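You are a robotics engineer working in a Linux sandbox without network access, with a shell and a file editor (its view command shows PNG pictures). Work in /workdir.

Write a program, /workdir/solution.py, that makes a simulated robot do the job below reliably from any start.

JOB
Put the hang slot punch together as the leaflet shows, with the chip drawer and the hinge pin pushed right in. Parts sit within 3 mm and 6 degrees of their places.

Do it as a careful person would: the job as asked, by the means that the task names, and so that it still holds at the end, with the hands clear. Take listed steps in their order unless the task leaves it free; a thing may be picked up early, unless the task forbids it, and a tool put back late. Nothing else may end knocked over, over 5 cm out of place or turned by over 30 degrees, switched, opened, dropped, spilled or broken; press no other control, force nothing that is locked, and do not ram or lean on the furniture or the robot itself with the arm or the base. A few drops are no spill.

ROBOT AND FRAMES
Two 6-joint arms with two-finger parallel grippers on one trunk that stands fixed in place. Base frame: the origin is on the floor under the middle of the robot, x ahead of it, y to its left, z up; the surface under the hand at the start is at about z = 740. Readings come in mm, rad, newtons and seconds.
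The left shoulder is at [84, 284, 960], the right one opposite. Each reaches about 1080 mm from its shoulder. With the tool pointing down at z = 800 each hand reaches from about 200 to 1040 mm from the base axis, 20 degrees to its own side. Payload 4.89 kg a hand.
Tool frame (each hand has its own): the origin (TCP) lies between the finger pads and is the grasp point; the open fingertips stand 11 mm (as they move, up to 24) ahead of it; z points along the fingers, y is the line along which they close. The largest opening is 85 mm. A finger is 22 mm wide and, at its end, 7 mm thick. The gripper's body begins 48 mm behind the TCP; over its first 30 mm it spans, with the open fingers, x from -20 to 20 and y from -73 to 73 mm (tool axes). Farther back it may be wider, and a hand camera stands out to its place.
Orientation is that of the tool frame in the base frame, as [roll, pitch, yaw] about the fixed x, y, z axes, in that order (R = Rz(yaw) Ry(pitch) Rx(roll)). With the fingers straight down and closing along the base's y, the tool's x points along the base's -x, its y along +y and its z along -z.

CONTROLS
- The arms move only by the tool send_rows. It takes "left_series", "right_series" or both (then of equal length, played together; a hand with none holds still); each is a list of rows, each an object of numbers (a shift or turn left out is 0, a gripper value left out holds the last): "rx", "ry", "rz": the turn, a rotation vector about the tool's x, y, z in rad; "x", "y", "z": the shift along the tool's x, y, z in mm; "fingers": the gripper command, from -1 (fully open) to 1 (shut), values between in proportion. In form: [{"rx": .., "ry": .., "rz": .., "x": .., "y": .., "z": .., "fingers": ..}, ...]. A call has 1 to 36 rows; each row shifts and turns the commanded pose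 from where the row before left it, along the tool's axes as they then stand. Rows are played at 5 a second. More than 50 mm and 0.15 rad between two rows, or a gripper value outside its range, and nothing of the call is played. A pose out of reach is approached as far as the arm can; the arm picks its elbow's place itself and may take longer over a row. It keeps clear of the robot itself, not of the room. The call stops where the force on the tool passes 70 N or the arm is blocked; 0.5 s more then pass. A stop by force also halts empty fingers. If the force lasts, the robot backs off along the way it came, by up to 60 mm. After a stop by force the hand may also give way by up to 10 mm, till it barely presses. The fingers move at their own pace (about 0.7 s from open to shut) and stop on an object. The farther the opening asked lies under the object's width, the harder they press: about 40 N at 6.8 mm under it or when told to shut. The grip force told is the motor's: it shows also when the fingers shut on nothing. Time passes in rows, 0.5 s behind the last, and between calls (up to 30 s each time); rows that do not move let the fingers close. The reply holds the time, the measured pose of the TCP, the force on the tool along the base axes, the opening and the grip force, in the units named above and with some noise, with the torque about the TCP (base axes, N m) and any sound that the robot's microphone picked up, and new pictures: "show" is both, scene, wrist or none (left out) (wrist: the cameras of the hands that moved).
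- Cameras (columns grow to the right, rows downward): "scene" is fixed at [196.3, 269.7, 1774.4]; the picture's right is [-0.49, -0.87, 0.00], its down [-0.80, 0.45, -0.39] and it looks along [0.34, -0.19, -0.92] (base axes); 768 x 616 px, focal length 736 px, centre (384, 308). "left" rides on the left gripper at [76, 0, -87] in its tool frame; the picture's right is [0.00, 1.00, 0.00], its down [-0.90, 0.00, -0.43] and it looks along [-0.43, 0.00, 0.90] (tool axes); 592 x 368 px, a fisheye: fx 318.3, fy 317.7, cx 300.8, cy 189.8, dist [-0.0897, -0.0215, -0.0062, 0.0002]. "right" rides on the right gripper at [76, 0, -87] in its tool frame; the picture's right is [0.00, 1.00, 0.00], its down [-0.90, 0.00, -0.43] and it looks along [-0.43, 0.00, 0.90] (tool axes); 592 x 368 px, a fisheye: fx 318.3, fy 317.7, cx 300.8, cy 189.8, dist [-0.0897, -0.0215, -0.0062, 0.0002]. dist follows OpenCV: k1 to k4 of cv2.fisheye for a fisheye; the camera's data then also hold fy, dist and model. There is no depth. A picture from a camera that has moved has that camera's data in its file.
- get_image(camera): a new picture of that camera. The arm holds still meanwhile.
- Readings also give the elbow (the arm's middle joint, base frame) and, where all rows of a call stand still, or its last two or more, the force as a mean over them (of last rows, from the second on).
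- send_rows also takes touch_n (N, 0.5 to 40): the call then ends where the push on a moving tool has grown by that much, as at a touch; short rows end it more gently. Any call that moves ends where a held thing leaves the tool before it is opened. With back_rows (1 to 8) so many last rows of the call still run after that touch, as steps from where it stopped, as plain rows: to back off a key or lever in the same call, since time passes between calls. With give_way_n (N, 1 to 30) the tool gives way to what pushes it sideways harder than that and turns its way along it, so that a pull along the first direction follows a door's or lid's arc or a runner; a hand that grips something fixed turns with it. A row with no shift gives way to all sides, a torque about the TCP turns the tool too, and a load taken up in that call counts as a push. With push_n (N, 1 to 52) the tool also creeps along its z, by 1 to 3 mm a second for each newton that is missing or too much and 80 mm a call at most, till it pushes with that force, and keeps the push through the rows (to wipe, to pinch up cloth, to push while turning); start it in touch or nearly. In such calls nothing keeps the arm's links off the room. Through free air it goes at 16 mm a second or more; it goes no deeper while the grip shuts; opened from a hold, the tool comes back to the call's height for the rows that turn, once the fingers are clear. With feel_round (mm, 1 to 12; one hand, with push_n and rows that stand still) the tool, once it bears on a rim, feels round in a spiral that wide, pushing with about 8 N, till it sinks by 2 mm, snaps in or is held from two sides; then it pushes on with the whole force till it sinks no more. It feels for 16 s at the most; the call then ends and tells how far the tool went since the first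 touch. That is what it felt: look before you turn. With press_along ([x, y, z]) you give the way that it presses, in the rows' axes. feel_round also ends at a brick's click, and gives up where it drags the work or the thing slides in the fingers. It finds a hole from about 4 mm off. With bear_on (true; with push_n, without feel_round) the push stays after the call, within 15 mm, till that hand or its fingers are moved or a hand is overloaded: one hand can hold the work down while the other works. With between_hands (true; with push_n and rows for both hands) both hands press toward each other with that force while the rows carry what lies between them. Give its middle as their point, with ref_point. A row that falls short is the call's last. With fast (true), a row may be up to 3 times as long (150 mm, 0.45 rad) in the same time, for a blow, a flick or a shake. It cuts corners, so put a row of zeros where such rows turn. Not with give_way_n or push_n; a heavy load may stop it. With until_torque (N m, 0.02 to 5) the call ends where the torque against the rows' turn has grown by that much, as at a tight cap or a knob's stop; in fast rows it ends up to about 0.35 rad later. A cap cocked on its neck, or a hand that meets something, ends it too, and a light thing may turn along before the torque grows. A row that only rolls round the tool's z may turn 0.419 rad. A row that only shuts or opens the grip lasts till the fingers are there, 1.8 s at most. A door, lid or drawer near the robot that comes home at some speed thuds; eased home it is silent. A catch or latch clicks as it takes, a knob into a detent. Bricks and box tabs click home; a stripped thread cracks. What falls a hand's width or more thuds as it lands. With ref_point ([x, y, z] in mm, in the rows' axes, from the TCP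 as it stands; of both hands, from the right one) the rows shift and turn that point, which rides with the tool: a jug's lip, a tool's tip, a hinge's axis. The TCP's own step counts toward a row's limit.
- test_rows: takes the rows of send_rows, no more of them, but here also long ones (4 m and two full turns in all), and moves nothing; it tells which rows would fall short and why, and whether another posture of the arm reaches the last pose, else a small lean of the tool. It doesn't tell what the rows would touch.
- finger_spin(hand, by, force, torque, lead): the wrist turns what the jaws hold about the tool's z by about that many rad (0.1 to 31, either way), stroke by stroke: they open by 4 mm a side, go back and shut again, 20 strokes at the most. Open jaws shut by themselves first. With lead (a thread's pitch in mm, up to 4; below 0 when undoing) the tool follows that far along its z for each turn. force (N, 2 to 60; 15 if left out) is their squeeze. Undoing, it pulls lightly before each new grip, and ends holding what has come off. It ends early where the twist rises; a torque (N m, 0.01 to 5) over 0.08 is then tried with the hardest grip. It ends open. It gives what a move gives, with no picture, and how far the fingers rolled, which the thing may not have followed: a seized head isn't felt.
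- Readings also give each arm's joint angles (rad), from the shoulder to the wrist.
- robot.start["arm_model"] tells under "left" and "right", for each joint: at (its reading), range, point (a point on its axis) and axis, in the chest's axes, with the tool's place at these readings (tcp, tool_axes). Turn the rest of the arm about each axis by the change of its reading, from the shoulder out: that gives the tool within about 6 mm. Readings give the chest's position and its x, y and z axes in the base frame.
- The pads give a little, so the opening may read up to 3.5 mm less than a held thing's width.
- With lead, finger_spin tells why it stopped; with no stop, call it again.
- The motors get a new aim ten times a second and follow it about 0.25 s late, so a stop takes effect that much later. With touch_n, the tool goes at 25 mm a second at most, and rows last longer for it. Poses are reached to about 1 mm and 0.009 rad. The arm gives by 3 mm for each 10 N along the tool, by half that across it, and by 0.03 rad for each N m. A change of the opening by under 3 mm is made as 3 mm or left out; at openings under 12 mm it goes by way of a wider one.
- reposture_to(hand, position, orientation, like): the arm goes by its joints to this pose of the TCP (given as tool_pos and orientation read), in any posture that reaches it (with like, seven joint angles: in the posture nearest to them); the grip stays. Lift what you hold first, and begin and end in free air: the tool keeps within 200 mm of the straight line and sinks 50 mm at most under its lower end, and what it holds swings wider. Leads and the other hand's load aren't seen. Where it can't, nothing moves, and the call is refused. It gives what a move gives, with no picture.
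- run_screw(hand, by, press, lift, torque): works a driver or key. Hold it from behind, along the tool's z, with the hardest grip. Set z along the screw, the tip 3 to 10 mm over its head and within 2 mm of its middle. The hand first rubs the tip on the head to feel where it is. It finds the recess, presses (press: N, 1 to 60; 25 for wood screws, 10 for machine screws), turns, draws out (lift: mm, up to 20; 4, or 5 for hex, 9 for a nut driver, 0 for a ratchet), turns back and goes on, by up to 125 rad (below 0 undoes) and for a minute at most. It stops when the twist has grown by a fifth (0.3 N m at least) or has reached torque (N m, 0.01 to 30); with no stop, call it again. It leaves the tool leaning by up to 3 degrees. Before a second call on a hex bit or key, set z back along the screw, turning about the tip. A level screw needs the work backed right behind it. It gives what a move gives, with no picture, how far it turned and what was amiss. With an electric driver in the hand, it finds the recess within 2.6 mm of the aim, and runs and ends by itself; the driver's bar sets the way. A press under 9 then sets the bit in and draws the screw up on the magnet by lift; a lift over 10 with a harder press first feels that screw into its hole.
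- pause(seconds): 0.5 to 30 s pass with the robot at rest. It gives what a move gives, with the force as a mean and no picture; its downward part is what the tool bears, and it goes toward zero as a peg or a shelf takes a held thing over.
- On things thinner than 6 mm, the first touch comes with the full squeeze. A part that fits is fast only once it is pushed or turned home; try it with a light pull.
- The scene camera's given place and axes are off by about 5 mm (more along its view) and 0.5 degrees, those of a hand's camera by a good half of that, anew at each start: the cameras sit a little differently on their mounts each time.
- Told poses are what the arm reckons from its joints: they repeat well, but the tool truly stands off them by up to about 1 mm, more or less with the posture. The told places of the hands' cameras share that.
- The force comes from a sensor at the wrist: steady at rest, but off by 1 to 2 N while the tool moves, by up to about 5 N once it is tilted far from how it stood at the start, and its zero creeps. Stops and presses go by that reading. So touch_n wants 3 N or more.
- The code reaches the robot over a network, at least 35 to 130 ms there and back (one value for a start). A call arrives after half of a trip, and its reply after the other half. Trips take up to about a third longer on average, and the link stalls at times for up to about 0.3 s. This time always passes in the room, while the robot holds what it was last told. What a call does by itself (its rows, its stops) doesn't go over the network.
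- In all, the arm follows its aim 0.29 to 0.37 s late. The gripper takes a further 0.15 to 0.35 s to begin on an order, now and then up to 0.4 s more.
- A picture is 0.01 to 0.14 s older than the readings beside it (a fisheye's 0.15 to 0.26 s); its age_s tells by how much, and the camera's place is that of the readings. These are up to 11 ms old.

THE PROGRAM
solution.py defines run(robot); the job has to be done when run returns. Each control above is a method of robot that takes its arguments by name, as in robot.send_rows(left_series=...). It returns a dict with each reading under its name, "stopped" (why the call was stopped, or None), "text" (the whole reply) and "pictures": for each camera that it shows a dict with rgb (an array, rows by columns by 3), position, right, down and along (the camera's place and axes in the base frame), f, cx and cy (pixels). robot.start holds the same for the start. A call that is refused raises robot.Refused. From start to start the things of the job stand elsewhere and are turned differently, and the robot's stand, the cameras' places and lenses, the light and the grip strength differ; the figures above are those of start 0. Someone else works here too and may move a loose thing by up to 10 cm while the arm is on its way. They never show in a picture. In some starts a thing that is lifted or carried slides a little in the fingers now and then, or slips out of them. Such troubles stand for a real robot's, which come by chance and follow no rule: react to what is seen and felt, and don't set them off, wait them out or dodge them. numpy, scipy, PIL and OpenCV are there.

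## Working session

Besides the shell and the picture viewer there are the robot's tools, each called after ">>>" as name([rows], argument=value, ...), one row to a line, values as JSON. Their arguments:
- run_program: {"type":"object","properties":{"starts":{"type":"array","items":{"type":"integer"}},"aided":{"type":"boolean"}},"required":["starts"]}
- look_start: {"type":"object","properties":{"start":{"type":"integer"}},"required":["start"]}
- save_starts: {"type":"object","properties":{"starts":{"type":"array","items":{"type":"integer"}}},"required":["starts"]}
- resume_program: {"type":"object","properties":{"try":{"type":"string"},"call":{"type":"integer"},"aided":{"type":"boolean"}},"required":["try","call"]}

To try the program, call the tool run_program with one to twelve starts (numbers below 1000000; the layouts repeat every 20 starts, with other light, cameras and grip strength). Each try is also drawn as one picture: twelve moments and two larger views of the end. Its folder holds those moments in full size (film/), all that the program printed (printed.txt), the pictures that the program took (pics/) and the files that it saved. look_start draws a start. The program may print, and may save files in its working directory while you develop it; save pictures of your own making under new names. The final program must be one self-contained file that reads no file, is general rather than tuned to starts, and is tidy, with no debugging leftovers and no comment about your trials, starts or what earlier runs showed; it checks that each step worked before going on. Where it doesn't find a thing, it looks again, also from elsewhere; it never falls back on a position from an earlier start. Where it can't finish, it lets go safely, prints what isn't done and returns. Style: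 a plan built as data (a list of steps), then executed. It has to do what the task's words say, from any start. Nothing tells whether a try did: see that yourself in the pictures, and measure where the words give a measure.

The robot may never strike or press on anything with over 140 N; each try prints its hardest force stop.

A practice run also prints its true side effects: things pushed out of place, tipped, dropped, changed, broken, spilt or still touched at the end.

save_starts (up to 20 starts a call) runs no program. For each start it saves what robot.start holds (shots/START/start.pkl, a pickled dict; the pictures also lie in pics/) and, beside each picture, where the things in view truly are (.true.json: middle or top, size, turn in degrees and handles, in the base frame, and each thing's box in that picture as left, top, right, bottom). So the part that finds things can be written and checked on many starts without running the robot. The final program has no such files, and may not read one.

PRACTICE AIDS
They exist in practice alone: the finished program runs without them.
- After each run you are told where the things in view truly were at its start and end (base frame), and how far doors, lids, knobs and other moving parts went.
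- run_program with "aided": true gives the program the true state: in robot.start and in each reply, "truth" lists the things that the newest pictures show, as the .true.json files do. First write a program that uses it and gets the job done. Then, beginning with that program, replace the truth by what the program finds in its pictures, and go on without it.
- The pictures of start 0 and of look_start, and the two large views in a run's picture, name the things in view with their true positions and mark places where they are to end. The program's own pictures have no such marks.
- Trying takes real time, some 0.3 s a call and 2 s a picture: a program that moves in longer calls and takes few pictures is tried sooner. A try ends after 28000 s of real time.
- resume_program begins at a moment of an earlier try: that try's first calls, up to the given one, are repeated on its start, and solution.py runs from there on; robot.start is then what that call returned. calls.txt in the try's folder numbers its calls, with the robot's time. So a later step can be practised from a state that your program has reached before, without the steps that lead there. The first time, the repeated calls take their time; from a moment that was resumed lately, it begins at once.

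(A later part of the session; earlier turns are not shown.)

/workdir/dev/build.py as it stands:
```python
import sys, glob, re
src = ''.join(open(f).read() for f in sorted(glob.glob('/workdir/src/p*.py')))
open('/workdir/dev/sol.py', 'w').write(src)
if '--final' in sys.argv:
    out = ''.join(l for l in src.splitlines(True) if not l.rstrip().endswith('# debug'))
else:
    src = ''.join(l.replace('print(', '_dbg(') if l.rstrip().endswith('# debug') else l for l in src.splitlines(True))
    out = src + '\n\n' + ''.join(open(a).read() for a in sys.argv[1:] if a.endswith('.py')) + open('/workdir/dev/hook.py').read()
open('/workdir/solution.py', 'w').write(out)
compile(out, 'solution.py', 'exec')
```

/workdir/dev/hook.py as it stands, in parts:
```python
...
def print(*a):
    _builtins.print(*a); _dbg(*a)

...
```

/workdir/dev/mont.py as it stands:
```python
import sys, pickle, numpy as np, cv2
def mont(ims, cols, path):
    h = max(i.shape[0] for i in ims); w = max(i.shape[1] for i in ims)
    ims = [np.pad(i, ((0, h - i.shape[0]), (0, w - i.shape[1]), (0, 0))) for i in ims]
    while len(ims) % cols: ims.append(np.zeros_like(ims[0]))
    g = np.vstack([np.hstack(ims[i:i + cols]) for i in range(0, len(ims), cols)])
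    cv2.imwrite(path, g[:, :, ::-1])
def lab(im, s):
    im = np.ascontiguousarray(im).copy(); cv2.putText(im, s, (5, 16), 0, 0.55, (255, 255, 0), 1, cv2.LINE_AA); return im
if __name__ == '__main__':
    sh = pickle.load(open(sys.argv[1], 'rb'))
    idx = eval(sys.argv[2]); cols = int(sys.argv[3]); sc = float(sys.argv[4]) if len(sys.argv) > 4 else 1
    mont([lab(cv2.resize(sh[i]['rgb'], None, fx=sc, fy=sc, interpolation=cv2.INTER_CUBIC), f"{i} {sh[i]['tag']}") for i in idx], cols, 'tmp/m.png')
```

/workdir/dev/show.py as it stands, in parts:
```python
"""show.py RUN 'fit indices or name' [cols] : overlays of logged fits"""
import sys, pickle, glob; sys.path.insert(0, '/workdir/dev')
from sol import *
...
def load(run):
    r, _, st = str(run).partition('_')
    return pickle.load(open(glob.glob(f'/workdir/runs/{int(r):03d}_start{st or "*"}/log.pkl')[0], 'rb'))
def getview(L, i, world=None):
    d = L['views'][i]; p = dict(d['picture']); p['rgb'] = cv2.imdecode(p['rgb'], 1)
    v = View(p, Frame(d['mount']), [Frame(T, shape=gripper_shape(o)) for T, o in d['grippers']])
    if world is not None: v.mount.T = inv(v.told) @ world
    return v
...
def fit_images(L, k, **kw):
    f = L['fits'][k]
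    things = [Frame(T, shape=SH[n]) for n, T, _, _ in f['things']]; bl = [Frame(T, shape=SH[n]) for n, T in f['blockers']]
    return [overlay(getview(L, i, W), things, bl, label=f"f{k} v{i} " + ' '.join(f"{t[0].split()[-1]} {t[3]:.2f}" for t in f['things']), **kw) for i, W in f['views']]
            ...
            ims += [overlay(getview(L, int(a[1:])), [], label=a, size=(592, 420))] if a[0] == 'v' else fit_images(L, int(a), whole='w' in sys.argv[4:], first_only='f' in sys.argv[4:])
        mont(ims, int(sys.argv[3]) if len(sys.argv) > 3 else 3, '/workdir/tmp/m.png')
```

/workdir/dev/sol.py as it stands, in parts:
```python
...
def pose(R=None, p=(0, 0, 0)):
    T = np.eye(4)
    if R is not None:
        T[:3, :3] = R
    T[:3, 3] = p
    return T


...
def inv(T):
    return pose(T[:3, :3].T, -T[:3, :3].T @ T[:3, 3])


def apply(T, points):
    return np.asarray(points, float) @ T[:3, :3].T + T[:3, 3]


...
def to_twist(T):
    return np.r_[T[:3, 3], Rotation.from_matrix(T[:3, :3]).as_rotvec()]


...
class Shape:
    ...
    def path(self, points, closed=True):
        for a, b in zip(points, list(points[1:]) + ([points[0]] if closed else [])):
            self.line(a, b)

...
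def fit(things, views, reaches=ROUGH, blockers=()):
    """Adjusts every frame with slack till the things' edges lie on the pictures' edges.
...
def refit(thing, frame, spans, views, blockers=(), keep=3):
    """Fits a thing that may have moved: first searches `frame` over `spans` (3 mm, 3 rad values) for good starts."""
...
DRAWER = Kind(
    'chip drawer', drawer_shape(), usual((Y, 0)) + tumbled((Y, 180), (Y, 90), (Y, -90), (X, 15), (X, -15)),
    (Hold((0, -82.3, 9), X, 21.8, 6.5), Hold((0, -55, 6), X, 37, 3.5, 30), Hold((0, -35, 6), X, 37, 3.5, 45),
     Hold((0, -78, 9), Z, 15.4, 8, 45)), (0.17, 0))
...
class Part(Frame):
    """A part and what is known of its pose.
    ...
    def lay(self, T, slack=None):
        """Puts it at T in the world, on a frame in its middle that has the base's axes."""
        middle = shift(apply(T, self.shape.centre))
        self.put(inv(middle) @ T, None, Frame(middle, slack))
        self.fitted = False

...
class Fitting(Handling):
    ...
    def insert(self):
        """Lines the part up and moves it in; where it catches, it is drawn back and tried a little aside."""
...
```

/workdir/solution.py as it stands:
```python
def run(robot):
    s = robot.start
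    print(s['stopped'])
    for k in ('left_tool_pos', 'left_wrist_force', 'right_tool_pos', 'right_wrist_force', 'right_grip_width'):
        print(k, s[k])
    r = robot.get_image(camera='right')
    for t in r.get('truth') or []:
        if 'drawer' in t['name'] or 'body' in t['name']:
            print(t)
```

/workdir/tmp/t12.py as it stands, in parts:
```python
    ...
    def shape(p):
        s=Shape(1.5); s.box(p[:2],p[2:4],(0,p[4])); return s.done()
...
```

>>> resume_program(try="028_start231", call=135, aided=true)

```text
start 231: the program ran to its end; ended at 254 s after 1 calls; force stops 0; side effects: slot drawer is still touched; picture: runs/032_start231/film.png
truly, at the start (base frame, mm): chip drawer middle [411.0, -112.0, 754.0], turned 4.0 degrees; die plate middle [444.0, 154.0, 756.0], turned -90.0 degrees; guide block middle [558.0, 154.0, 757.0], turned -90.0 degrees; return spring middle [441.0, 55.0, 754.0], turned 132.0 degrees; return spring middle [532.0, 397.0, 745.0], turned 0.0 degrees; punch head middle [604.0, 280.0, 754.0], turned -104.0 degrees; slot punch lever middle [652.0, 119.0, 753.0], turned 36.0 degrees; hinge pin middle [468.0, -176.0, 751.0], turned 30.0 degrees; slot punch body middle [574.0, -16.0, 781.0], turned -90.0 degrees; grey work mat middle [532.0, -16.0, 755.0], turned -90.0 degrees; punch leaflet middle [832.0, -39.0, 873.0], turned -91.0 degrees
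truly, at the end (base frame, mm): chip drawer middle [552.0, -107.0, 760.0], turned -90.0 degrees; die plate middle [444.0, 154.0, 756.0], turned -90.0 degrees; guide block middle [558.0, 154.0, 757.0], turned -90.0 degrees; return spring middle [441.0, 55.0, 754.0], turned 132.0 degrees; return spring middle [532.0, 397.0, 745.0], turned 0.0 degrees; punch head middle [604.0, 280.0, 754.0], turned -104.0 degrees; slot punch lever middle [652.0, 119.0, 753.0], turned 36.0 degrees; hinge pin middle [468.0, -176.0, 751.0], turned 30.0 degrees; grey work mat middle [532.0, -16.0, 755.0], turned -90.0 degrees; slot punch body middle [574.0, -16.0, 781.0], turned -90.0 degrees; punch leaflet middle [832.0, -39.0, 873.0], turned -91.0 degrees
None
left_tool_pos [553.3, 45.3, 779.5]
left_wrist_force [-0.4, -0.1, 0.0]
right_tool_pos [552.1, -148.2, 776.4]
right_wrist_force [0.2, -0.2, -0.8]
right_grip_width 22.1
{'name': 'chip drawer', 'centre': [552.0, -107.0, 760.0], 'size': [83.0, 37.0, 17.0], 'yaw': -90.0, 'tilt': 1, 'foot_top_z': [750.0, 769.0]}
{'name': 'slot punch body', 'centre': [574.0, -16.0, 781.0], 'size': [76.0, 118.0, 70.0], 'yaw': -90.0, 'tilt': 0, 'foot_top_z': [746.0, 816.0]}
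```

```bash
cd /workdir; python3 dev/build.py; grep -h -A12 "== chip drawer" runs/029_start231/debug.txt runs/029_start242/debug.txt | cut -c1-190; grep -h -m3 -A0 "measure" runs/029_start2[345]*/debug.txt | head -0; for f in runs/029*/debug.txt; do grep -m1 -A1 "measure" $f | tr '\n' ' ' | cut -c1-260; echo; done
```

```text
[56] == chip drawer
[56]    lane hinge pin 11
[63] found hinge pin [ 467.1 -175.6  751.8] [ 0.144 -0.041  0.989] 120 [0.67 0.66] 0.66
[69] found chip drawer [ 410.3 -111.2  754.4] [ 0.007 -0.004  1.   ] 94 [0.81 0.83] 0.82
[70]    grasp cost 1.2
[72] pick right [ 452.4 -108.4  772.4] [0.  0.1 0. ] 4 (0, -82.3, 9) 41.8 moved [-0.2 -0.2  0. ] [0.81 0.83 0.82]
[77] grip 22.1 22.3 [-0.2  0.2  0.6] [-0.253  0.    -0.135  0.    -0.001 -0.   ]
[83]   measure [0.74 0.77] slip [ 0.199 -0.818 -0.24  -0.003  0.003  0.001] body [0.47 0.73] [573.067 -14.74  746.635  -0.      0.     -0.   ]
[85]   off [ 0.198  4.228 -2.751 -0.006  0.002 -0.001] left [ 0.415 -0.151  0.155 -0.002 -0.002  0.002]
[88]   gap 71.2 force [ 0.1 -0.9 -0.2] [-0.6  0.3 -0.6] free
[89]   gap 62.7 force [-0.5 -0.7 -0.3] [-0.6  0.  -0.7] free
[90]   gap 8.1 force [-0.5 -0.6 -0.3] [-0.7  0.  -0.3] free
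[96]   push 6 3.0 [-1.1 -6.4  0.4] [-0.4  3.2 -0.3] [554.   44.6 780.8] None
--
[56] == chip drawer
[56]    lane return spring 12
[63] found chip drawer [ 492.2 -130.   754.3] [ 0.008 -0.003  1.   ] 82 [0.84 0.88] 0.85
[64]    grasp cost 1.2
[66] pick right [ 534.  -136.   772.1] [0.02 0.1  0.  ] -8 (0, -82.3, 9) 41.8 moved [-0.2  0.3 -0.1] [0.84 0.88 0.84]
[71] grip 22.1 35.6 [ 0.2  0.1 -0.3] [-0.096 -0.     0.454 -0.     0.002  0.   ]
[77]   measure [0.41 0.71] slip [-0.741  0.739  1.759  0.002 -0.005 -0.006] body [0.48 0.71] [473.436 -16.012 745.065   0.001  -0.001   0.004]
[80]   off [-1.785  3.947 -2.043  0.003 -0.003 -0.003] left [-0.479  0.271 -0.156 -0.003  0.003  0.003]
[83]   gap 71.5 force [ 0.3 -0.4 -0.4] [-0.4  0.9  0.3] free
[84]   gap 66.0 force [ 0.3 -9.4  0.4] [0.1 7.2 0.7] free
[90]   measure [0.78 0.78] slip [ 2.909  0.617 -2.34   0.001  0.003  0.001] body [0.72 0.74] [475.474 -13.746 746.145  -0.     -0.001   0.017]
[92]   off [ 3.043 -0.492 -2.153 -0.003 -0.005  0.009] left [ 0.516 -0.345  0.168  0.003  0.004 -0.   ]
[94]   measure [0.77 0.76] slip [-0.011 -0.098  0.278  0.001 -0.     0.   ] body [0.53 0.75] [475.51  -13.79  745.866   0.     -0.      0.016]
[83]   measure [0.74 0.77] slip [ 0.199 -0.818 -0.24  -0.003  0.003  0.001] body [0.47 0.73] [573.067 -14.74  746.635  -0.      0.     -0.   ] [85]   off [ 0.198  4.228 -2.751 -0.006  0.002 -0.001] left [ 0.415 -0.151  0.155 -0.002 -0.002  0.002] 

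[100]   measure [0.75 0.7 ] slip [ 0.305 -1.17  -0.123 -0.005 -0.006  0.004] body [0.6  0.68] [572.484 -15.042 745.973  -0.      0.001   0.006] [103]   off [ 0.009  3.693 -2.21   0.005  0.009  0.009] left [-0.595 -0.004 -0.175  0.002 -0.003 -0.   ] 

[72]    !! stopped in row 15 (right hand): the held thing left the tool; the commanded pose is now the measured one [72] chip drawer: the right arm was stopped: stopped in row 15 (right hand): the held thing left the tool; the commanded pose is now the measure

[76]   measure [0.83 0.73] slip [-0.735 -0.657 -0.39   0.003  0.002  0.007] body [0.35 0.63] [572.602 -16.358 746.075   0.001  -0.      0.009] [78]   off [ 0.131  4.508 -4.271 -0.004 -0.002  0.012] left [ 0.209 -0.336  0.151  0.004  0.002 -0.003] 

[78]   measure [0.82 0.81] slip [ 2.576  0.04  -0.186 -0.002 -0.038 -0.002] body [0.69 0.72] [473.306  85.411 746.163  -0.      0.      0.007] [81]   off [ 0.388  2.579 -1.039  0.042  0.002 -0.003] left [ 0.404 -0.568 -0.405 -0.    -0.004  0.002] 

[84]   measure [0.35 0.73] slip [ 0.781 -0.22   0.632  0.007  0.004  0.001] body [0.63 0.52] [574.387  84.288 745.95   -0.001  -0.002   0.004] [87]   off [ 0.083  2.739 -2.573 -0.005 -0.007  0.006] left [ 0.177 -0.609  0.453 -0.001 -0.002  0.002] 

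[101]   measure [0.26 0.77] slip [ 0.033  0.059 -0.98  -0.007 -0.016 -0.   ] body [0.28 0.73] [522.442 -16.253 747.026  -0.001   0.001   0.01 ] [104]   off [ 0.198  4.287 -0.976  0.014  0.004  0.014] left [-0.352 -0.01  -0.08  -0.     0.003 -0.007] 

[77]   measure [0.41 0.71] slip [-0.741  0.739  1.759  0.002 -0.005 -0.006] body [0.48 0.71] [473.436 -16.012 745.065   0.001  -0.001   0.004] [80]   off [-1.785  3.947 -2.043  0.003 -0.003 -0.003] left [-0.479  0.271 -0.156 -0.003  0.003  0.003] 

[90]   measure [0.36 0.77] slip [ 0.488  0.013 -0.19   0.008 -0.005  0.008] body [0.69 0.74] [575.119 -15.878 746.398  -0.001  -0.003   0.003] [92]   off [-1.522  4.513 -2.644  0.005 -0.012  0.003] left [ 0.163 -0.87  -0.177 -0.003 -0.005 -0.004] 

[84]   measure [0.53 0.66] slip [ 0.261 -0.137 -0.07   0.006 -0.003  0.002] body [0.69 0.67] [574.558 -16.064 746.009  -0.     -0.002   0.001] [86]   off [-0.046  4.149 -1.843  0.003 -0.006  0.001] left [ 0.52  -0.209  0.275  0.002 -0.001 -0.001] 

[77]   measure [0.68 0.66] slip [-2.541 -0.975 -0.029  0.001  0.003  0.005] body [0.3  0.64] [572.759 -17.59  746.279  -0.001   0.001   0.009] [80]   off [ 0.941  6.282 -1.584 -0.002 -0.     0.011] left [ 0.575 -0.497  0.182  0.002  0.001 -0.002] 

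[84]   measure [0.59 0.75] slip [-1.082 -0.74  -0.506  0.002 -0.     0.002] body [0.77 0.73] [573.42  -16.591 746.179  -0.      0.      0.002] [87]   off [ 1.875  5.123 -2.25   0.    -0.001  0.001] left [-0.371 -0.022  0.154 -0.     0.001 -0.001] 
```

>>> resume_program(try="028_start231", call=0, aided=true)

```text
refused: call: 1 to 500 in that try
```

```bash
cd /workdir; export OMP_NUM_THREADS=1 OPENBLAS_NUM_THREADS=1; cat > tmp/t_meas.py <<'EOF'
import sys; sys.path.insert(0, '/workdir/dev')
from show import *
ims = []
for run in sys.argv[1:]:
    L = load(run)
    k = next(k for k, f in enumerate(L['fits']) if [t[0] for t in f['things']] == ['chip drawer', 'slot punch body'] and len(f['views']) == 2 and L['views'][f['views'][0][0]]['call'] + 1 == L['views'][f['views'][1][0]]['call'])
    f = L['fits'][k]
    truth = {t['name'].split()[-1]: t for i, _ in f['views'] for t in L['views'][i]['truth']}
    D, B = f['things'][0][1], f['things'][1][1]
    print(run, k, 'rel', (apply(D, DRAWER.shape.centre) - B[:3, 3] - (0, 0, 35)).round(1), 'true', np.subtract(truth['drawer']['centre'], truth['body']['centre']), truth['drawer']['tilt'], 'prev', [round(L['fits'][j]['things'][0][3], 2) for j in (k - 2, k - 1)])
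    ims += fit_images(L, k, first_only=True)
mont(ims, 4, '/workdir/tmp/m.png')
EOF
python3 tmp/t_meas.py 29_242 29_241 29_240 29_243 29_231 29_251
```

```text
29_242 197 rel [-17.7 -96.2 -22.2] true [-19. -94. -21.] 1 prev [np.float64(0.74), np.float64(0.57)]
29_241 223 rel [-20.  -96.5 -22.4] true [-22. -94. -21.] 0 prev [np.float64(0.76), np.float64(0.48)]
29_240 239 rel [-20.  -95.1 -21.8] true [-19. -95. -21.] 0 prev [np.float64(0.75), np.float64(0.55)]
29_243 227 rel [-18.4 -96.7 -21.3] true [-17. -96. -21.] 0 prev [np.float64(0.75), np.float64(0.58)]
29_231 214 rel [-20.3 -96.5 -21.7] true [-20. -96. -21.] 1 prev [np.float64(0.74), np.float64(0.76)]
29_251 222 rel [-20.  -96.3 -22.2] true [-19. -97. -22.] 0 prev [np.float64(0.69), np.float64(0.61)]
```

View /workdir/tmp/m.png

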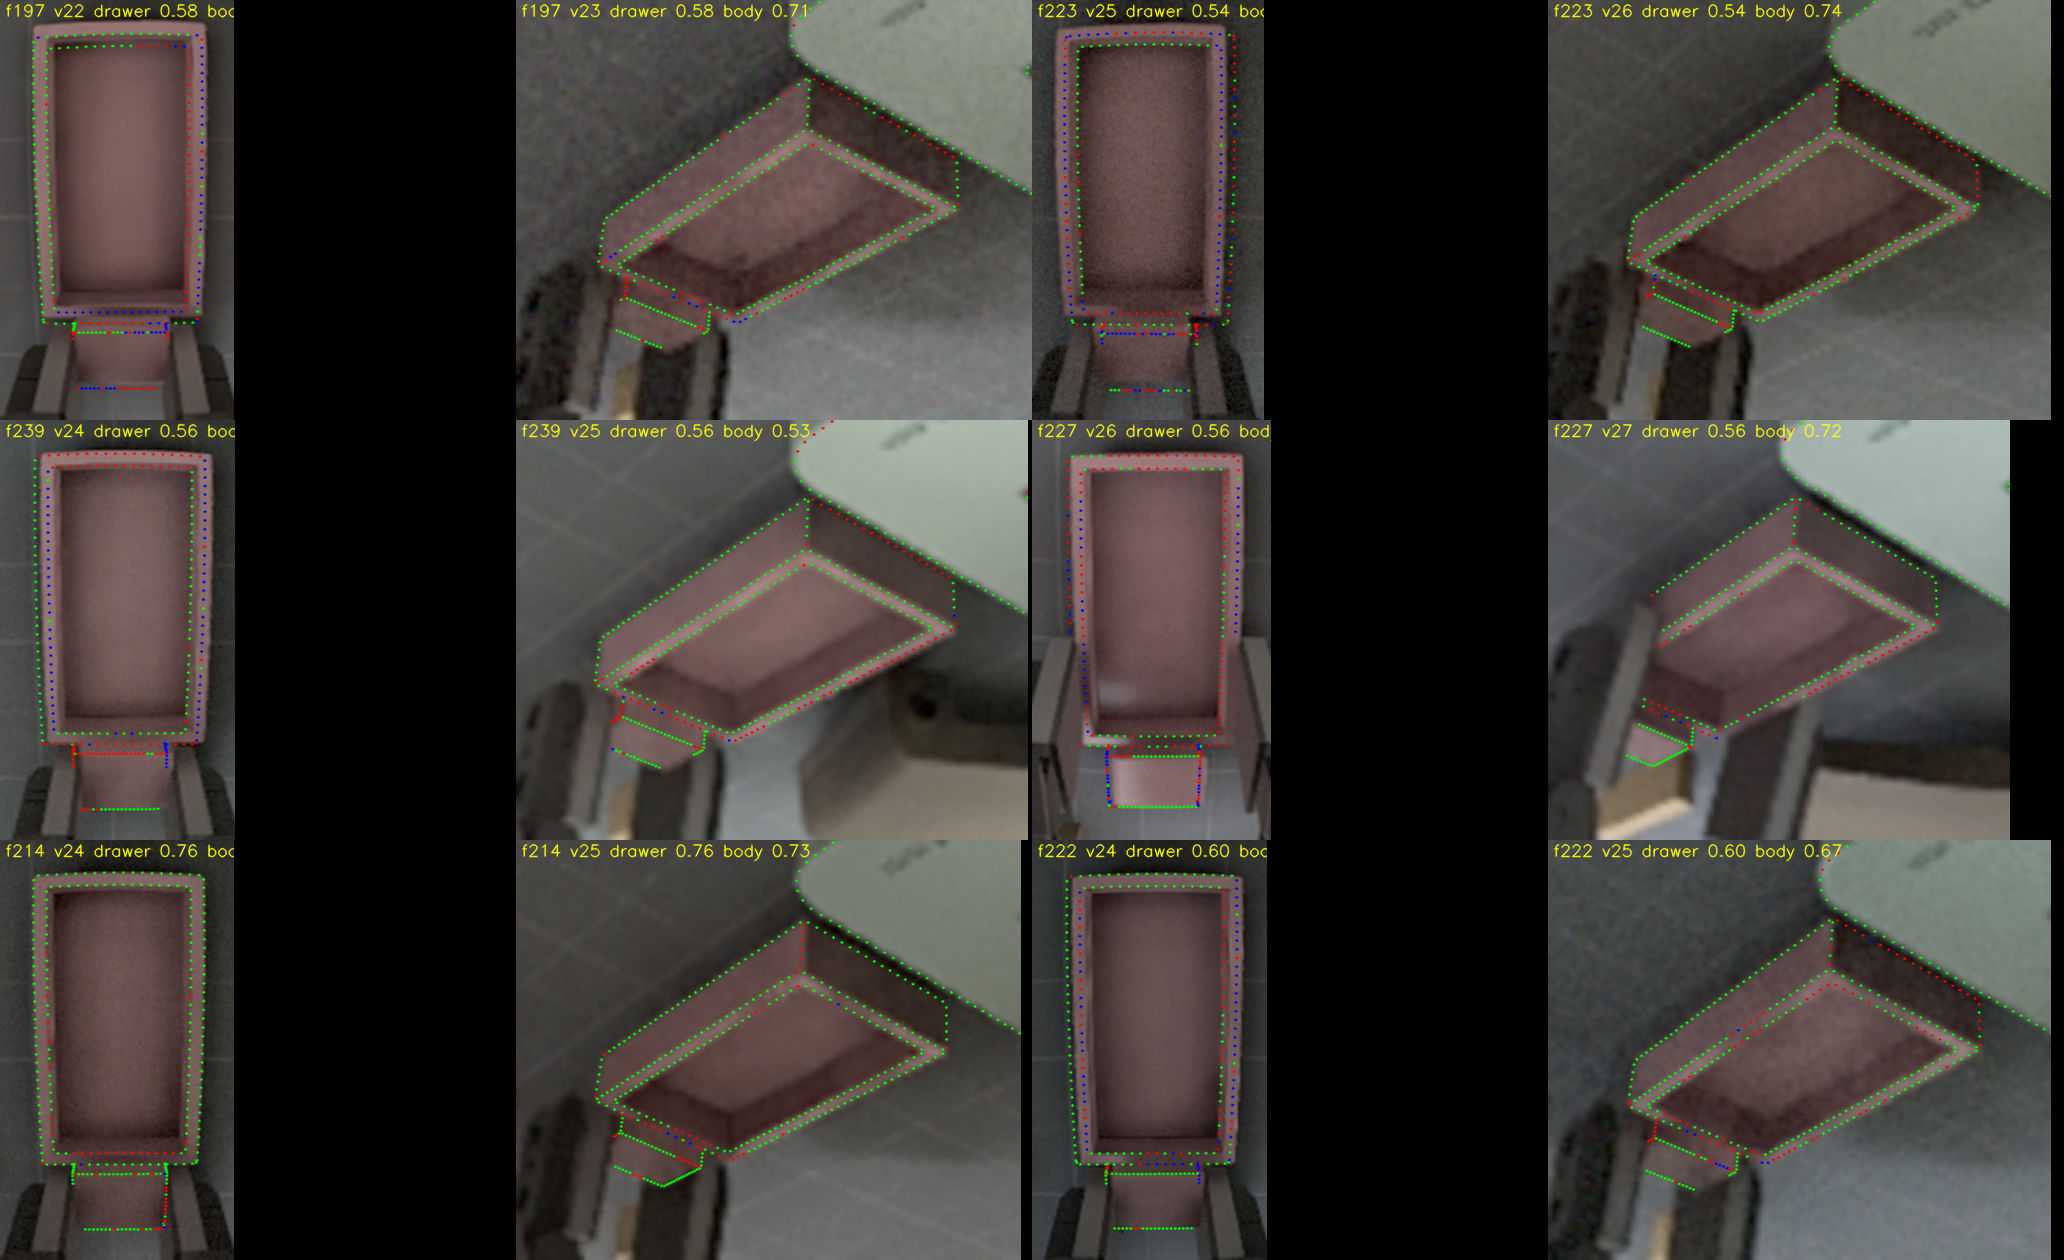

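```bash
cd /workdir; export OMP_NUM_THREADS=1 OPENBLAS_NUM_THREADS=1; cat > tmp/t_stale.py <<'EOF'
import sys; sys.path.insert(0, '/workdir/dev')
from show import *
for run in sys.argv[1:]:
    L = load(run)
    k = next(k for k, f in enumerate(L['fits']) if [t[0] for t in f['things']] == ['chip drawer', 'slot punch body'] and len(f['views']) == 2 and L['views'][f['views'][0][0]]['call'] + 1 == L['views'][f['views'][1][0]]['call'])
    f = L['fits'][k]; i, W = f['views'][0]; c = L['views'][i]['call']
    last = max(j for j in range(c) if L['calls'][j][0] == 'send_rows' and 'right_series' in L['calls'][j][1])
    def tool(r): return pose(Rotation.from_euler('xyz', r['right_orientation']).as_matrix(), r['right_tool_pos'])
    A, B = tool(L['calls'][last][2]), tool(L['calls'][c - 1][2])
    v = getview(L, i, W); p = Part(DRAWER); p.lay(f['things'][0][1], (3, 3, 3, .03, .03, .03)); v.shake.slack = None
    s0 = fit([p], [v], (1,)); p.lay(f['things'][0][1], (3, 3, 3, .03, .03, .03))
    s1 = refit(p, p.parent, (3, 3, 0, 0, 0, 0), [v])
    print(run, 'stale', to_twist(inv(A) @ B).round(3), 'own', round(s0, 2), '->', round(s1, 2), to_twist(inv(f['things'][0][1]) @ p.world).round(3), 'in tool', (inv(B) @ p.world)[:3, 3].round(1), 'mount', to_twist(L['views'][i]['mount']).round(3))
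EOF
python3 tmp/t_stale.py 29_242 29_241 29_240 29_243 29_231 29_251 29_236 29_238 29_239 29_271 29_291
```

```text
Traceback (most recent call last):
  File "/workdir/tmp/t_stale.py", line 9, in <module>
    A, B = tool(L['calls'][last][2]), tool(L['calls'][c - 1][2])
                                      ~~~~^^^^^^^^^^^^^^^^^^^^^^
  File "/workdir/tmp/t_stale.py", line 8, in tool
    def tool(r): return pose(Rotation.from_euler('xyz', r['right_orientation']).as_matrix(), r['right_tool_pos'])
                                                        ~^^^^^^^^^^^^^^^^^^^^^
KeyError: 'right_orientation'
```

```bash
cd /workdir; export OMP_NUM_THREADS=1 OPENBLAS_NUM_THREADS=1; sed -i "s/tool(L\['calls'\]\[c - 1\]\[2\])/tool(next(L['calls'][j][2] for j in range(c - 1, 0, -1) if 'right_orientation' in L['calls'][j][2]))/" tmp/t_stale.py; sed -i "s/print(run, 'stale', to_twist(inv(A) @ B).round(3),/print(run, 'stale', to_twist(inv(A) @ B).round(3), 'cam', to_twist(inv(B @ CAMERA_IN_TOOL) @ v.told).round(3),/" tmp/t_stale.py; python3 tmp/t_stale.py 29_242 29_241 29_240 29_243 29_231 29_251 29_236 29_238 29_239 29_271 29_291 | sed 's/  */ /g'
```

```text
29_242 stale [ 0. -0.1 0. 0. 0. 0. ] cam [ 1.343 -1.115 -0.235 0. 0.001 -0. ] own 0.39 -> 0.48 [-0.839 0.037 -1.921 -0.02 0.044 0.007] in tool [79.9 -0.5 39.3] mount [ 1.622 2.552 -0.739 -0.002 0.005 0.001]
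29_241 stale [ 0.02 -0.301 -0.198 0. 0. 0. ] cam [-1.133 -0.472 0.034 0.001 -0.001 -0. ] own 0.25 -> 0.71 [-1.989 2.212 0.801 0.016 0.001 0.002] in tool [83. -1.6 34.4] mount [ 3.448 2.326 4.275 -0.003 0.003 -0. ]
29_240 stale [ 0.011 0.1 -0.099 0. 0. 0. ] cam [ 1.217 -1.143 0.15 -0. 0. -0. ] own 0.36 -> 0.52 [ 0.074 0.531 -0.437 -0.021 -0.013 0.001] in tool [82.1 -0.3 35.6] mount [-1.733 0.928 -4.324 -0.001 -0.002 -0.001]
29_243 stale [-0.095 -0. -0.031 0.002 -0. 0. ] cam [ 1.102 -0.033 -0.278 0.001 0.002 0.001] own 0.34 -> 0.43 [ 0.393 -0.567 -2.465 -0.03 -0.008 0.005] in tool [45.4 0.7 44. ] mount [ 0.72 -4.681 3.679 -0.003 0.004 0.004]
29_231 stale [-0.078 0.1 -0.21 0. 0. 0. ] cam [-0.857 -0.993 -0.257 0.002 -0. 0.002] own 0.73 -> 0.75 [-0.02 0.027 0.501 0.01 0.002 -0. ] in tool [81. -0.8 34.2] mount [-0.275 1.379 0.57 -0.002 0.001 0.004]
29_251 stale [-0.189 0.1 -0.12 0. 0. 0. ] cam [ 1.019 -0.252 0.004 0.001 -0. 0.001] own 0.52 -> 0.55 [-0.189 -0.112 -0.856 -0.016 0.002 0.003] in tool [80.8 -0.4 36.8] mount [-0.107 -1.714 -2.931 -0.001 -0.003 0.001]
29_236 stale [ 0.02 0.101 -0.199 0. 0. 0. ] cam [-1.138 -1.416 -0.348 0.001 -0.002 0.001] own 0.75 -> 0.76 [ 0.076 0.015 0.35 0.008 -0.006 -0.001] in tool [81.2 -0.8 35.1] mount [-3.022 -1.049 0.329 0.001 0.004 0.004]
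29_238 stale [-0.078 -0.3 -0.21 0. 0. 0. ] cam [-0.451 0.655 0.429 0.002 0.001 -0. ] own 0.83 -> 0.83 [-0.014 0.019 0.403 0.009 0.003 -0. ] in tool [80.3 0.1 34.3] mount [ 0.901 2.078 3.2 -0.004 0.006 0.002]
29_239 stale [-0.1 -0.001 -0.01 0. 0. 0. ] cam [ 0.043 -1.318 -0.425 0.002 0.002 -0. ] own 0.82 -> 0.82 [ 0.011 0.02 0.261 0.005 0.002 -0. ] in tool [83.1 -0.1 37.6] mount [ 1.199 -2.3 0.406 -0.002 0.004 0.003]
29_271 stale [-0.488 0.098 -0.15 0. 0. 0. ] cam [-0.953 0.808 0.523 -0. -0.001 -0.001] own 0.68 -> 0.7 [ 0.089 0.001 0.728 0.016 -0.004 -0.002] in tool [79.1 -0.6 33.7] mount [-0.512 0.33 2.929 -0.002 0.005 0.004]
29_291 stale [-0.079 0.1 -0.209 0. 0. 0. ] cam [-0.915 -0.038 0.254 0.001 -0.001 -0. ] own 0.62 -> 0.83 [ 0.052 -0.463 0.04 -0. -0.002 -0.001] in tool [79.8 -0.7 35.1] mount [-2.822 -3.399 -4.062 -0.004 0.005 0.002]
```

```bash
cd /workdir; ls; wc -l src/*; grep -n "class SlideIn" -A75 src/p8_skills.py
```

```text
dev
pics
runs
shots
solution.py
src
src_old1
src_old2
src_old3
src_old4
src_old5
src_old6
src_old7
src_old8
src_old9
start0
tmp
    90 src/p1_geometry.py
   273 src/p2_shapes.py
   332 src/p3_vision.py
   184 src/p4_arm.py
   144 src/p5_parts.py
   147 src/p6_bench.py
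   364 src/p7_search.py
   532 src/p8_skills.py
   107 src/p9_plan.py
  2173 total
448:class SlideIn(Fitting):
449-    """Slides a part in from the right and presses it home, while the left hand backs the body."""
450-    way, camera_side, lean, watch_yaw, flush = Y, Y, 12, 45, 1.2
451-
452-    @staticmethod
453-    def play(gap):
454-        """The deeper the part is in, the less it can shift and tilt."""
455-        return np.minimum(np.multiply((0.4, 4, 0.4, 0.002, 0.002, 0.002), 1 + (gap / 14) ** 2), LOOSE_PLAY)
456-
457-    @property
458-    def only_arm(self):
459-        return self.bench.right
460-
461-    def pusher(self, gap):
462-        """The right hand's pose as its shut fingers touch the end of the part, `gap` before the seat."""
463-        x, _, z = self.step.focus
464-        butt = self.step.seat[1, 3] + self.part.shape.corners[:, 1].min() - gap
465-        return self.body.T @ placed(turn(X, 15) @ turn(Z, 90) @ DOWN, (-FINGER_HALF_WIDTH, 0, fingertip(0)),
466-                                    (x, butt, z))
467-
468-    def backer(self, gap):
469-        """The left hand's pose with its fingertips `gap` from the body's far side, in line with the push."""
470-        x, _, z = self.step.focus
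471-        return self.body.T @ placed(turn(X, -22) @ turn(Z, -90) @ DOWN, (-FINGER_HALF_WIDTH, 0, fingertip(10)),
472-                                    (x, BODY_SIDE + gap, max(z, 15)))
473-
474-    def suits(self, grasp):
475-        backer, tool = Frame(self.backer(0), shape=gripper_shape(10)), self.before_seat(7) @ inv(grasp.in_hand)
476-        return super().suits(grasp) and all(
477-            self.bench.clearance(tool @ shift(-back * Z), grasp.opening, [backer]) > 12 for back in (0, HOVER))
478-
479-    def clear_way(self):
480-        """Moves other parts out of the lane in which the part and the fingers will go.
481-
482-        The more often the step has failed, the less it trusts what it knows of their places."""
483-        bench, gaps = self.bench, np.arange(0, self.step.start + 10, 8)
484-        lane = np.vstack([apply(self.before_seat(gap), self.part.shape.points[::2]) for gap in gaps]
485-                         + [apply(self.pusher(gap - 10), gripper_shape(34).skin) for gap in gaps]
486-                         + [apply(self.backer(gap), gripper_shape(10).skin) for gap in (0, 15)])
487-        for other in bench.parts:
488-            if other is not self.part and not other.fitted:
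489-                gap = 100 if other.T is None else other.distances(lane).min()
490-                print('   lane', other.name, round(gap)) if gap < 30 else 0  # debug
491-                if gap < 11 + 45 * self.failures:
492-                    self.move_other(other, lane, 5)
493-
494-    def back_body(self):
495-        if apart(self.watcher.aim, self.backer(0.7), 50) > 6:
496-            self.bench.travel(self.watcher, self.backer(12), opening=10)
497-            self.watcher.move(self.backer(0.7), pace=2.5, touch_n=6)
498-
499-    def unback_body(self):
500-        self.watcher.go(shift(15 * self.body.T[:3, 1]) @ self.watcher.aim, pace=5)
501-
502-    def go_in(self):
503-        step = self.step
504-        roomy = (gap for gap in np.arange(7, step.enough, 2) if self.finger_room(self.grasp, gap) > 2)
505-        short = next(roomy, step.enough - 2)
506-        self.back_body()
507-        return self.advance([(step.start - 9, 3, step.touch), (step.start - 17, 1.0, step.touch), (short, 2.2, 16)])
508-
509-    def come_back(self, ready):
510-        super().come_back(ready)
511-        self.unback_body()
512-
513-    def press_home(self):
514-        """Pushes the part's end with the shut fingers. The push grows and fades slowly, so that nothing is jolted."""
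515-        bench, arm, gap, way = self.bench, self.arm, max(0, self.offset()[0]), self.body.T[:3, 1]
516-        arm.go(shift(-(gap + 18) * way) @ arm.aim)
517-        self.back_body()
518-        bench.travel(arm, self.pusher(gap + 16), opening=0)
519-        unloaded = arm.force
520-        arm.move(self.pusher(gap + 4), pace=4, touch_n=15)
521-        for overshoot in range(6, 30, 3):
522-            free = arm.move(self.pusher(-overshoot), pace=1.2, touch_n=FIRM_PUSH)
523-            print('  push', overshoot, ((arm.tool - self.pusher(0))[:3, 3] @ way).round(1), (arm.force - unloaded).round(1), self.watcher.force, self.watcher.tool[:3, 3], arm.readings['stopped'])  # debug
```

```bash
cd /workdir; grep -n "^class Fitting" -A230 src/p8_skills.py | cut -c1-170
```

```text
222:class Fitting(Handling):
223-    """One step: a hand fetches the part and brings it to its seat while the other hand watches."""
224-    way = None          # in the body's frame: the direction in which the part goes in,
225-    camera_side = None  # the side from which the hand's own camera sees that best,
226-    lean = 0            # and how far the hand leans back from the body
227-    watch_yaw = 0
228-
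229-    def __init__(self, bench, finder, step, part):
230-        super().__init__(bench, finder, part)
231-        self.step, self.body, self.helping, self.viewpoint = step, bench.body, None, None
232-        self.done, self.failures = False, 0
233-        self.drawn_back = False     # it has caught and been drawn back, which may have disturbed the parts under it
234-
235-    @property
236-    def watcher(self):
237-        return self.bench.other(self.arm)
238-
239-    def before_seat(self, gap, nudge=(0, 0, 0)):
240-        """The part's pose in the world when it still has `gap` to go."""
241-        return self.body.T @ shift(nudge - gap * self.way) @ self.step.seat
242-
243-    def offset(self):
244-        """How the part stands to its seat: the way still to go, the shift across that way, and the turn (rad)."""
245-        seat = self.before_seat(0)
246-        twist = to_twist(inv(seat) @ self.part.like(seat))
247-        return -twist[:3] @ self.way, norm(cross(twist[:3], self.way)), norm(twist[3:])
248-
249-    def within(self, gap):
250-        """Whether the part is in line with its seat and no farther than `gap` from it."""
251-        along, across, turned = self.offset()
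252-        return -3 < along < gap and across < 2.4 and turned < max(0.085, 1.7 / self.part.shape.radius)
253-
254-    # ---- fetching
255-
256-    def grip_cost(self, hold, tool):
257-        off = angle(tool[:3, 2], apply(turn(X, self.lean), -Z))
258-        return hold.cost + off ** 2 / 45 + 40 * (tool[:3, 0] @ self.camera_side < 0) if off < 52 else np.inf
259-
260-    def finger_room(self, grasp, gap):
261-        bench, tool = self.bench, self.before_seat(gap) @ inv(grasp.in_hand)
262-        return bench.clearance(tool, grasp.hold.width + 10, [bench.room, *bench.known(but=self.part)])
263-
264-    def suits(self, grasp):
265-        """Whether the part can go in while it is held so."""
266-        return (grasp.firm and self.finger_room(grasp, self.step.enough - 0.5) > 0.3
267-                and grasp.arm.reaches(self.before_seat(self.step.start) @ inv(grasp.in_hand), self.bench.room))
268-
269-    def move_other(self, other, points, room):
270-        """Moves another part aside, if a close look shows it within `room` of these points."""
271-        self.helping, sighting = Handling(self.bench, self.finder, other), self.finder.locate(other)
272-        if other.distances(points).min() < room and not self.helping.move_aside(*sighting):
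273-            raise Trouble(f'the {other.name} is in the way')
274-
275-    def fetch(self):
276-        """Takes the part so that it can go in, first moving it or its neighbour if need be. False if it is in."""
277-        bench, part = self.bench, self.part
278-        for _ in range(4):
279-            self.arm, views = self.finder.locate(part, self.only_arm)
280-            if self.within(self.step.enough if self.only_arm else self.flush):
281-                return False
282-            for arm in (self.arm,) if self.only_arm else (self.arm, self.watcher):
283-                grasp = self.choose_grasp(arm, self.grip_cost, self.suits)
284-                if grasp:
285-                    self.take(grasp, views)
286-                    return True
287-            if not self.move_aside(self.arm, views):
288-                points = apply(part.world, part.shape.points)
289-                gaps = {other: other.distances(points).min() for other in bench.loose(but=part)}
290-                if min(gaps.values(), default=np.inf) < 30 and self.failures % 2 == 0:
291-                    self.move_other(min(gaps, key=gaps.get), points, 30)
292-                elif not self.push_free():
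293-                    break
294-        raise Trouble(f'the fingers cannot get at the {part.name}')
295-
296-    def recover(self):
297-        if self.helping:
298-            self.helping.recover()
299-        super().recover()
300-
301-    # ---- going in
302-
303-    def two_views(self):
304-        """What both hands see of the body, which is followed in these views."""
305-        bench = self.bench
306-        bench.face(self.watcher, apply(self.body.T, self.step.focus),
307-                   heading(self.body.T) - self.watcher.side * self.watch_yaw, -28, 220)
308-        views = [bench.picture(self.arm, shake=None), bench.picture(self.watcher, WATCHER_SLACK)]
309-        bench.track_body(views)
310-        return views
311-
312-    def measure(self):
313-        """Measures the held part and the body together."""
314-        self.check_hold()
315-        part, contact, known = self.part, self.part.parent, self.bench.known()
316-        views, contact.prior = self.two_views(), contact.T
317-        was = contact.T  # debug
318-        if contact.slack:
319-            refit(part, contact, np.multiply(contact.slack, (1.5, 0, 1.5, 0, 1, 0)), views, known)
320-            fit([part, self.body], views, FINE, known)
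321-        print('  measure', part.scores.round(2), 'slip', to_twist(inv(was) @ contact.T).round(3), 'body', self.body.scores.round(2), to_twist(self.body.T).round(3))  
322-
323-    def line_up(self, nudge):
324-        """Brings the held part in line with its seat, looking again after every large correction."""
325-        arm = self.arm
326-        for _ in range(4):
327-            self.measure()
328-            held = replace(self.grasp, in_hand=self.in_hand)
329-            if norm(to_twist(inv(self.grasp.in_hand) @ held.in_hand)[3:]) > 0.2 and not self.suits(held):
330-                raise Trouble(f'the {self.part.name} has turned in the fingers')
331-            ready = self.before_seat(self.step.start, nudge)
332-            off = to_twist(inv(self.part.world) @ ready)
333-            arm.settle(ready @ inv(self.in_hand), apply(self.in_hand, self.step.lead), self.body.T[:3, :3] @ self.way)
334-            print('  off', off.round(3), 'left', to_twist(inv(ready) @ self.part.world).round(3))  # debug
335-            if norm(off * np.r_[1 - abs(self.way), 60, 60, 60]) < 3:
336-                return
337-
338-    def advance(self, stages):
339-        """Moves the held part in by stages (gap, pace, force) till a touch; gives the gap that is left."""
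340-        arm, way, unloaded = self.arm, self.body.T[:3, :3] @ self.way, self.arm.force
341-        for gap, pace, force in stages:
342-            free = arm.move(shift((self.offset()[0] - gap) * way) @ arm.aim, pace=pace, touch_n=force)
343-            print('  gap', round(self.offset()[0], 1), 'force', arm.force, self.watcher.force, 'free' if free else 'STOP')  # debug
344-            if not free or (unloaded - arm.force) @ way > CAUGHT:
345-                break
346-        self.check_hold()
347-        return self.offset()[0]
348-
349-    def insert(self):
350-        """Lines the part up and moves it in; where it catches, it is drawn back and tried a little aside."""
351-        step, arm = self.step, self.arm
352-        if not self.within(step.start):
353-            self.bench.travel(arm, self.before_seat(step.start + 4, 4 * Z) @ inv(self.in_hand), self.part)
354-        for nudge in step.nudges:
355-            self.line_up(np.array(nudge))
356-            ready = arm.aim
357-            if self.go_in() < step.enough:
358-                self.part.put(inv(self.body.T) @ self.part.world, None, self.body)
359-                self.part.fitted = True
360-                return self.let_go()
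361-            self.drawn_back = True
362-            self.come_back(ready)
363-        raise Trouble(f'the {self.part.name} does not go in')
364-
365-    def come_back(self, ready):
366-        self.arm.go(ready, pace=4)
367-
368-    def inspect(self):
369-        """Looks at the part, let go, from two sides, and makes sure that it sits in its place."""
370-        part = self.part
371-        score = Search(self.bench, part, self.two_views()).on_track(part.track[:6]).score
372-        print('  inspect', part.name, round(score, 2), part.scores.round(2), np.round(self.offset(), 3), self.body.scores.round(2), to_twist(self.body.T).round(3))  #
373-        if score < IN_PLACE or not self.within(self.flush):
374-            part.lay(part.world)
375-            part.stances = part.kind.stances
376-            raise Trouble(f'the {part.name} does not sit in its place')
377-
378-    def attempt(self):
379-        if not self.bench.body_known:
380-            self.finder.find_body()
381-        if self.helping and self.helping.part.T is None:
382-            self.finder.locate(self.helping.part)
383-        self.clear_way()
384-        fetched = self.fetch()
385-        if fetched:
386-            self.insert()
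387-        seen_in_place = not fetched and self.within(self.flush)
388-        self.press_home()
389-        if seen_in_place:
390-            self.part.put(self.step.seat, None, self.body)
391-        else:
392-            self.inspect()
393-        self.viewpoint = inv(self.body.T) @ self.arm.aim
394-        self.done, self.drawn_back, self.part.fitted = True, False, True
395-
396-    def check_again(self):
397-        """Makes sure that the part is still in its place. If it is not, the step has to be done again."""
398-        self.bench.park(self.watcher)
399-        self.bench.travel(self.arm, self.body.T @ self.viewpoint)
400-        self.done, self.drawn_back = False, True
401-        self.inspect()
402-        self.done, self.drawn_back = True, False
403-
404-
405-class LowerIn(Fitting):
406-    """Sets a part down on the posts."""
407-    way, camera_side, watch_yaw, flush, only_arm = -Z, -X, 75, 2.5, None
408-
409-    @staticmethod
410-    def play(gap):
411-        """How much the part may shift and tilt when it is let go `gap` before its seat."""
412-        return LOOSE_PLAY
413-
414-    def grip_cost(self, hold, tool):
415-        """Held far from its middle, a part might swing down and catch the body as it is carried over."""
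416-        return super().grip_cost(hold, tool) if norm((hold.point - self.part.shape.centre)[:2]) < 20 else np.inf
417-
418-    def clear_way(self):
419-        """From above, nothing is in the way."""
420-
421-    def go_in(self):
422-        return self.advance([(self.step.start - 8, 1.0, self.step.touch), (-2, 2.2, 7)])
423-
424-    def press_home(self):
425-        """Its weight keeps it down."""
426-
427-
428-class RockIn(LowerIn):
429-    """Sets a part down between the cheeks: one edge dips in first and is drawn up to its cheek, the other follows."""
430-    flush = 1.0
431-
432-    def go_in(self):
433-        arm, (along, across) = self.arm, self.body.T[:3, :2].T
434-        ready, weight = arm.aim, arm.force[2]
435-        edge = apply(self.part.world, self.step.lead)
436-        dip = edge[2] - self.bench.floor - CHEEK_TOP + 2.9
437-
438-        def rocked(roll, aside, down):
439-            return shift(aside * across - down * Z) @ placed(turn(along, roll), edge, edge) @ ready
440-
441-        entered = (arm.move(rocked(6, 2.4, 0), rocked(6, 2.4, dip), pace=1.5, touch_n=self.step.touch)
442-                   and arm.move(rocked(6, -1.6, dip), pace=1.5)
443-                   and arm.move(rocked(0, -1.6, dip), rocked(0, -0.4, dip + 4), pace=1, touch_n=self.step.touch))
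444-        print('  rock', entered, round(self.offset()[0], 1), arm.force, weight, arm.readings['stopped'])  # debug
445-        return self.advance([(-2, 2.2, 7)]) if entered and arm.force[2] < weight + 2.7 else self.offset()[0]
446-
447-
448-class SlideIn(Fitting):
449-    """Slides a part in from the right and presses it home, while the left hand backs the body."""
450-    way, camera_side, lean, watch_yaw, flush = Y, Y, 12, 45, 1.2
451-
452-    @staticmethod
```

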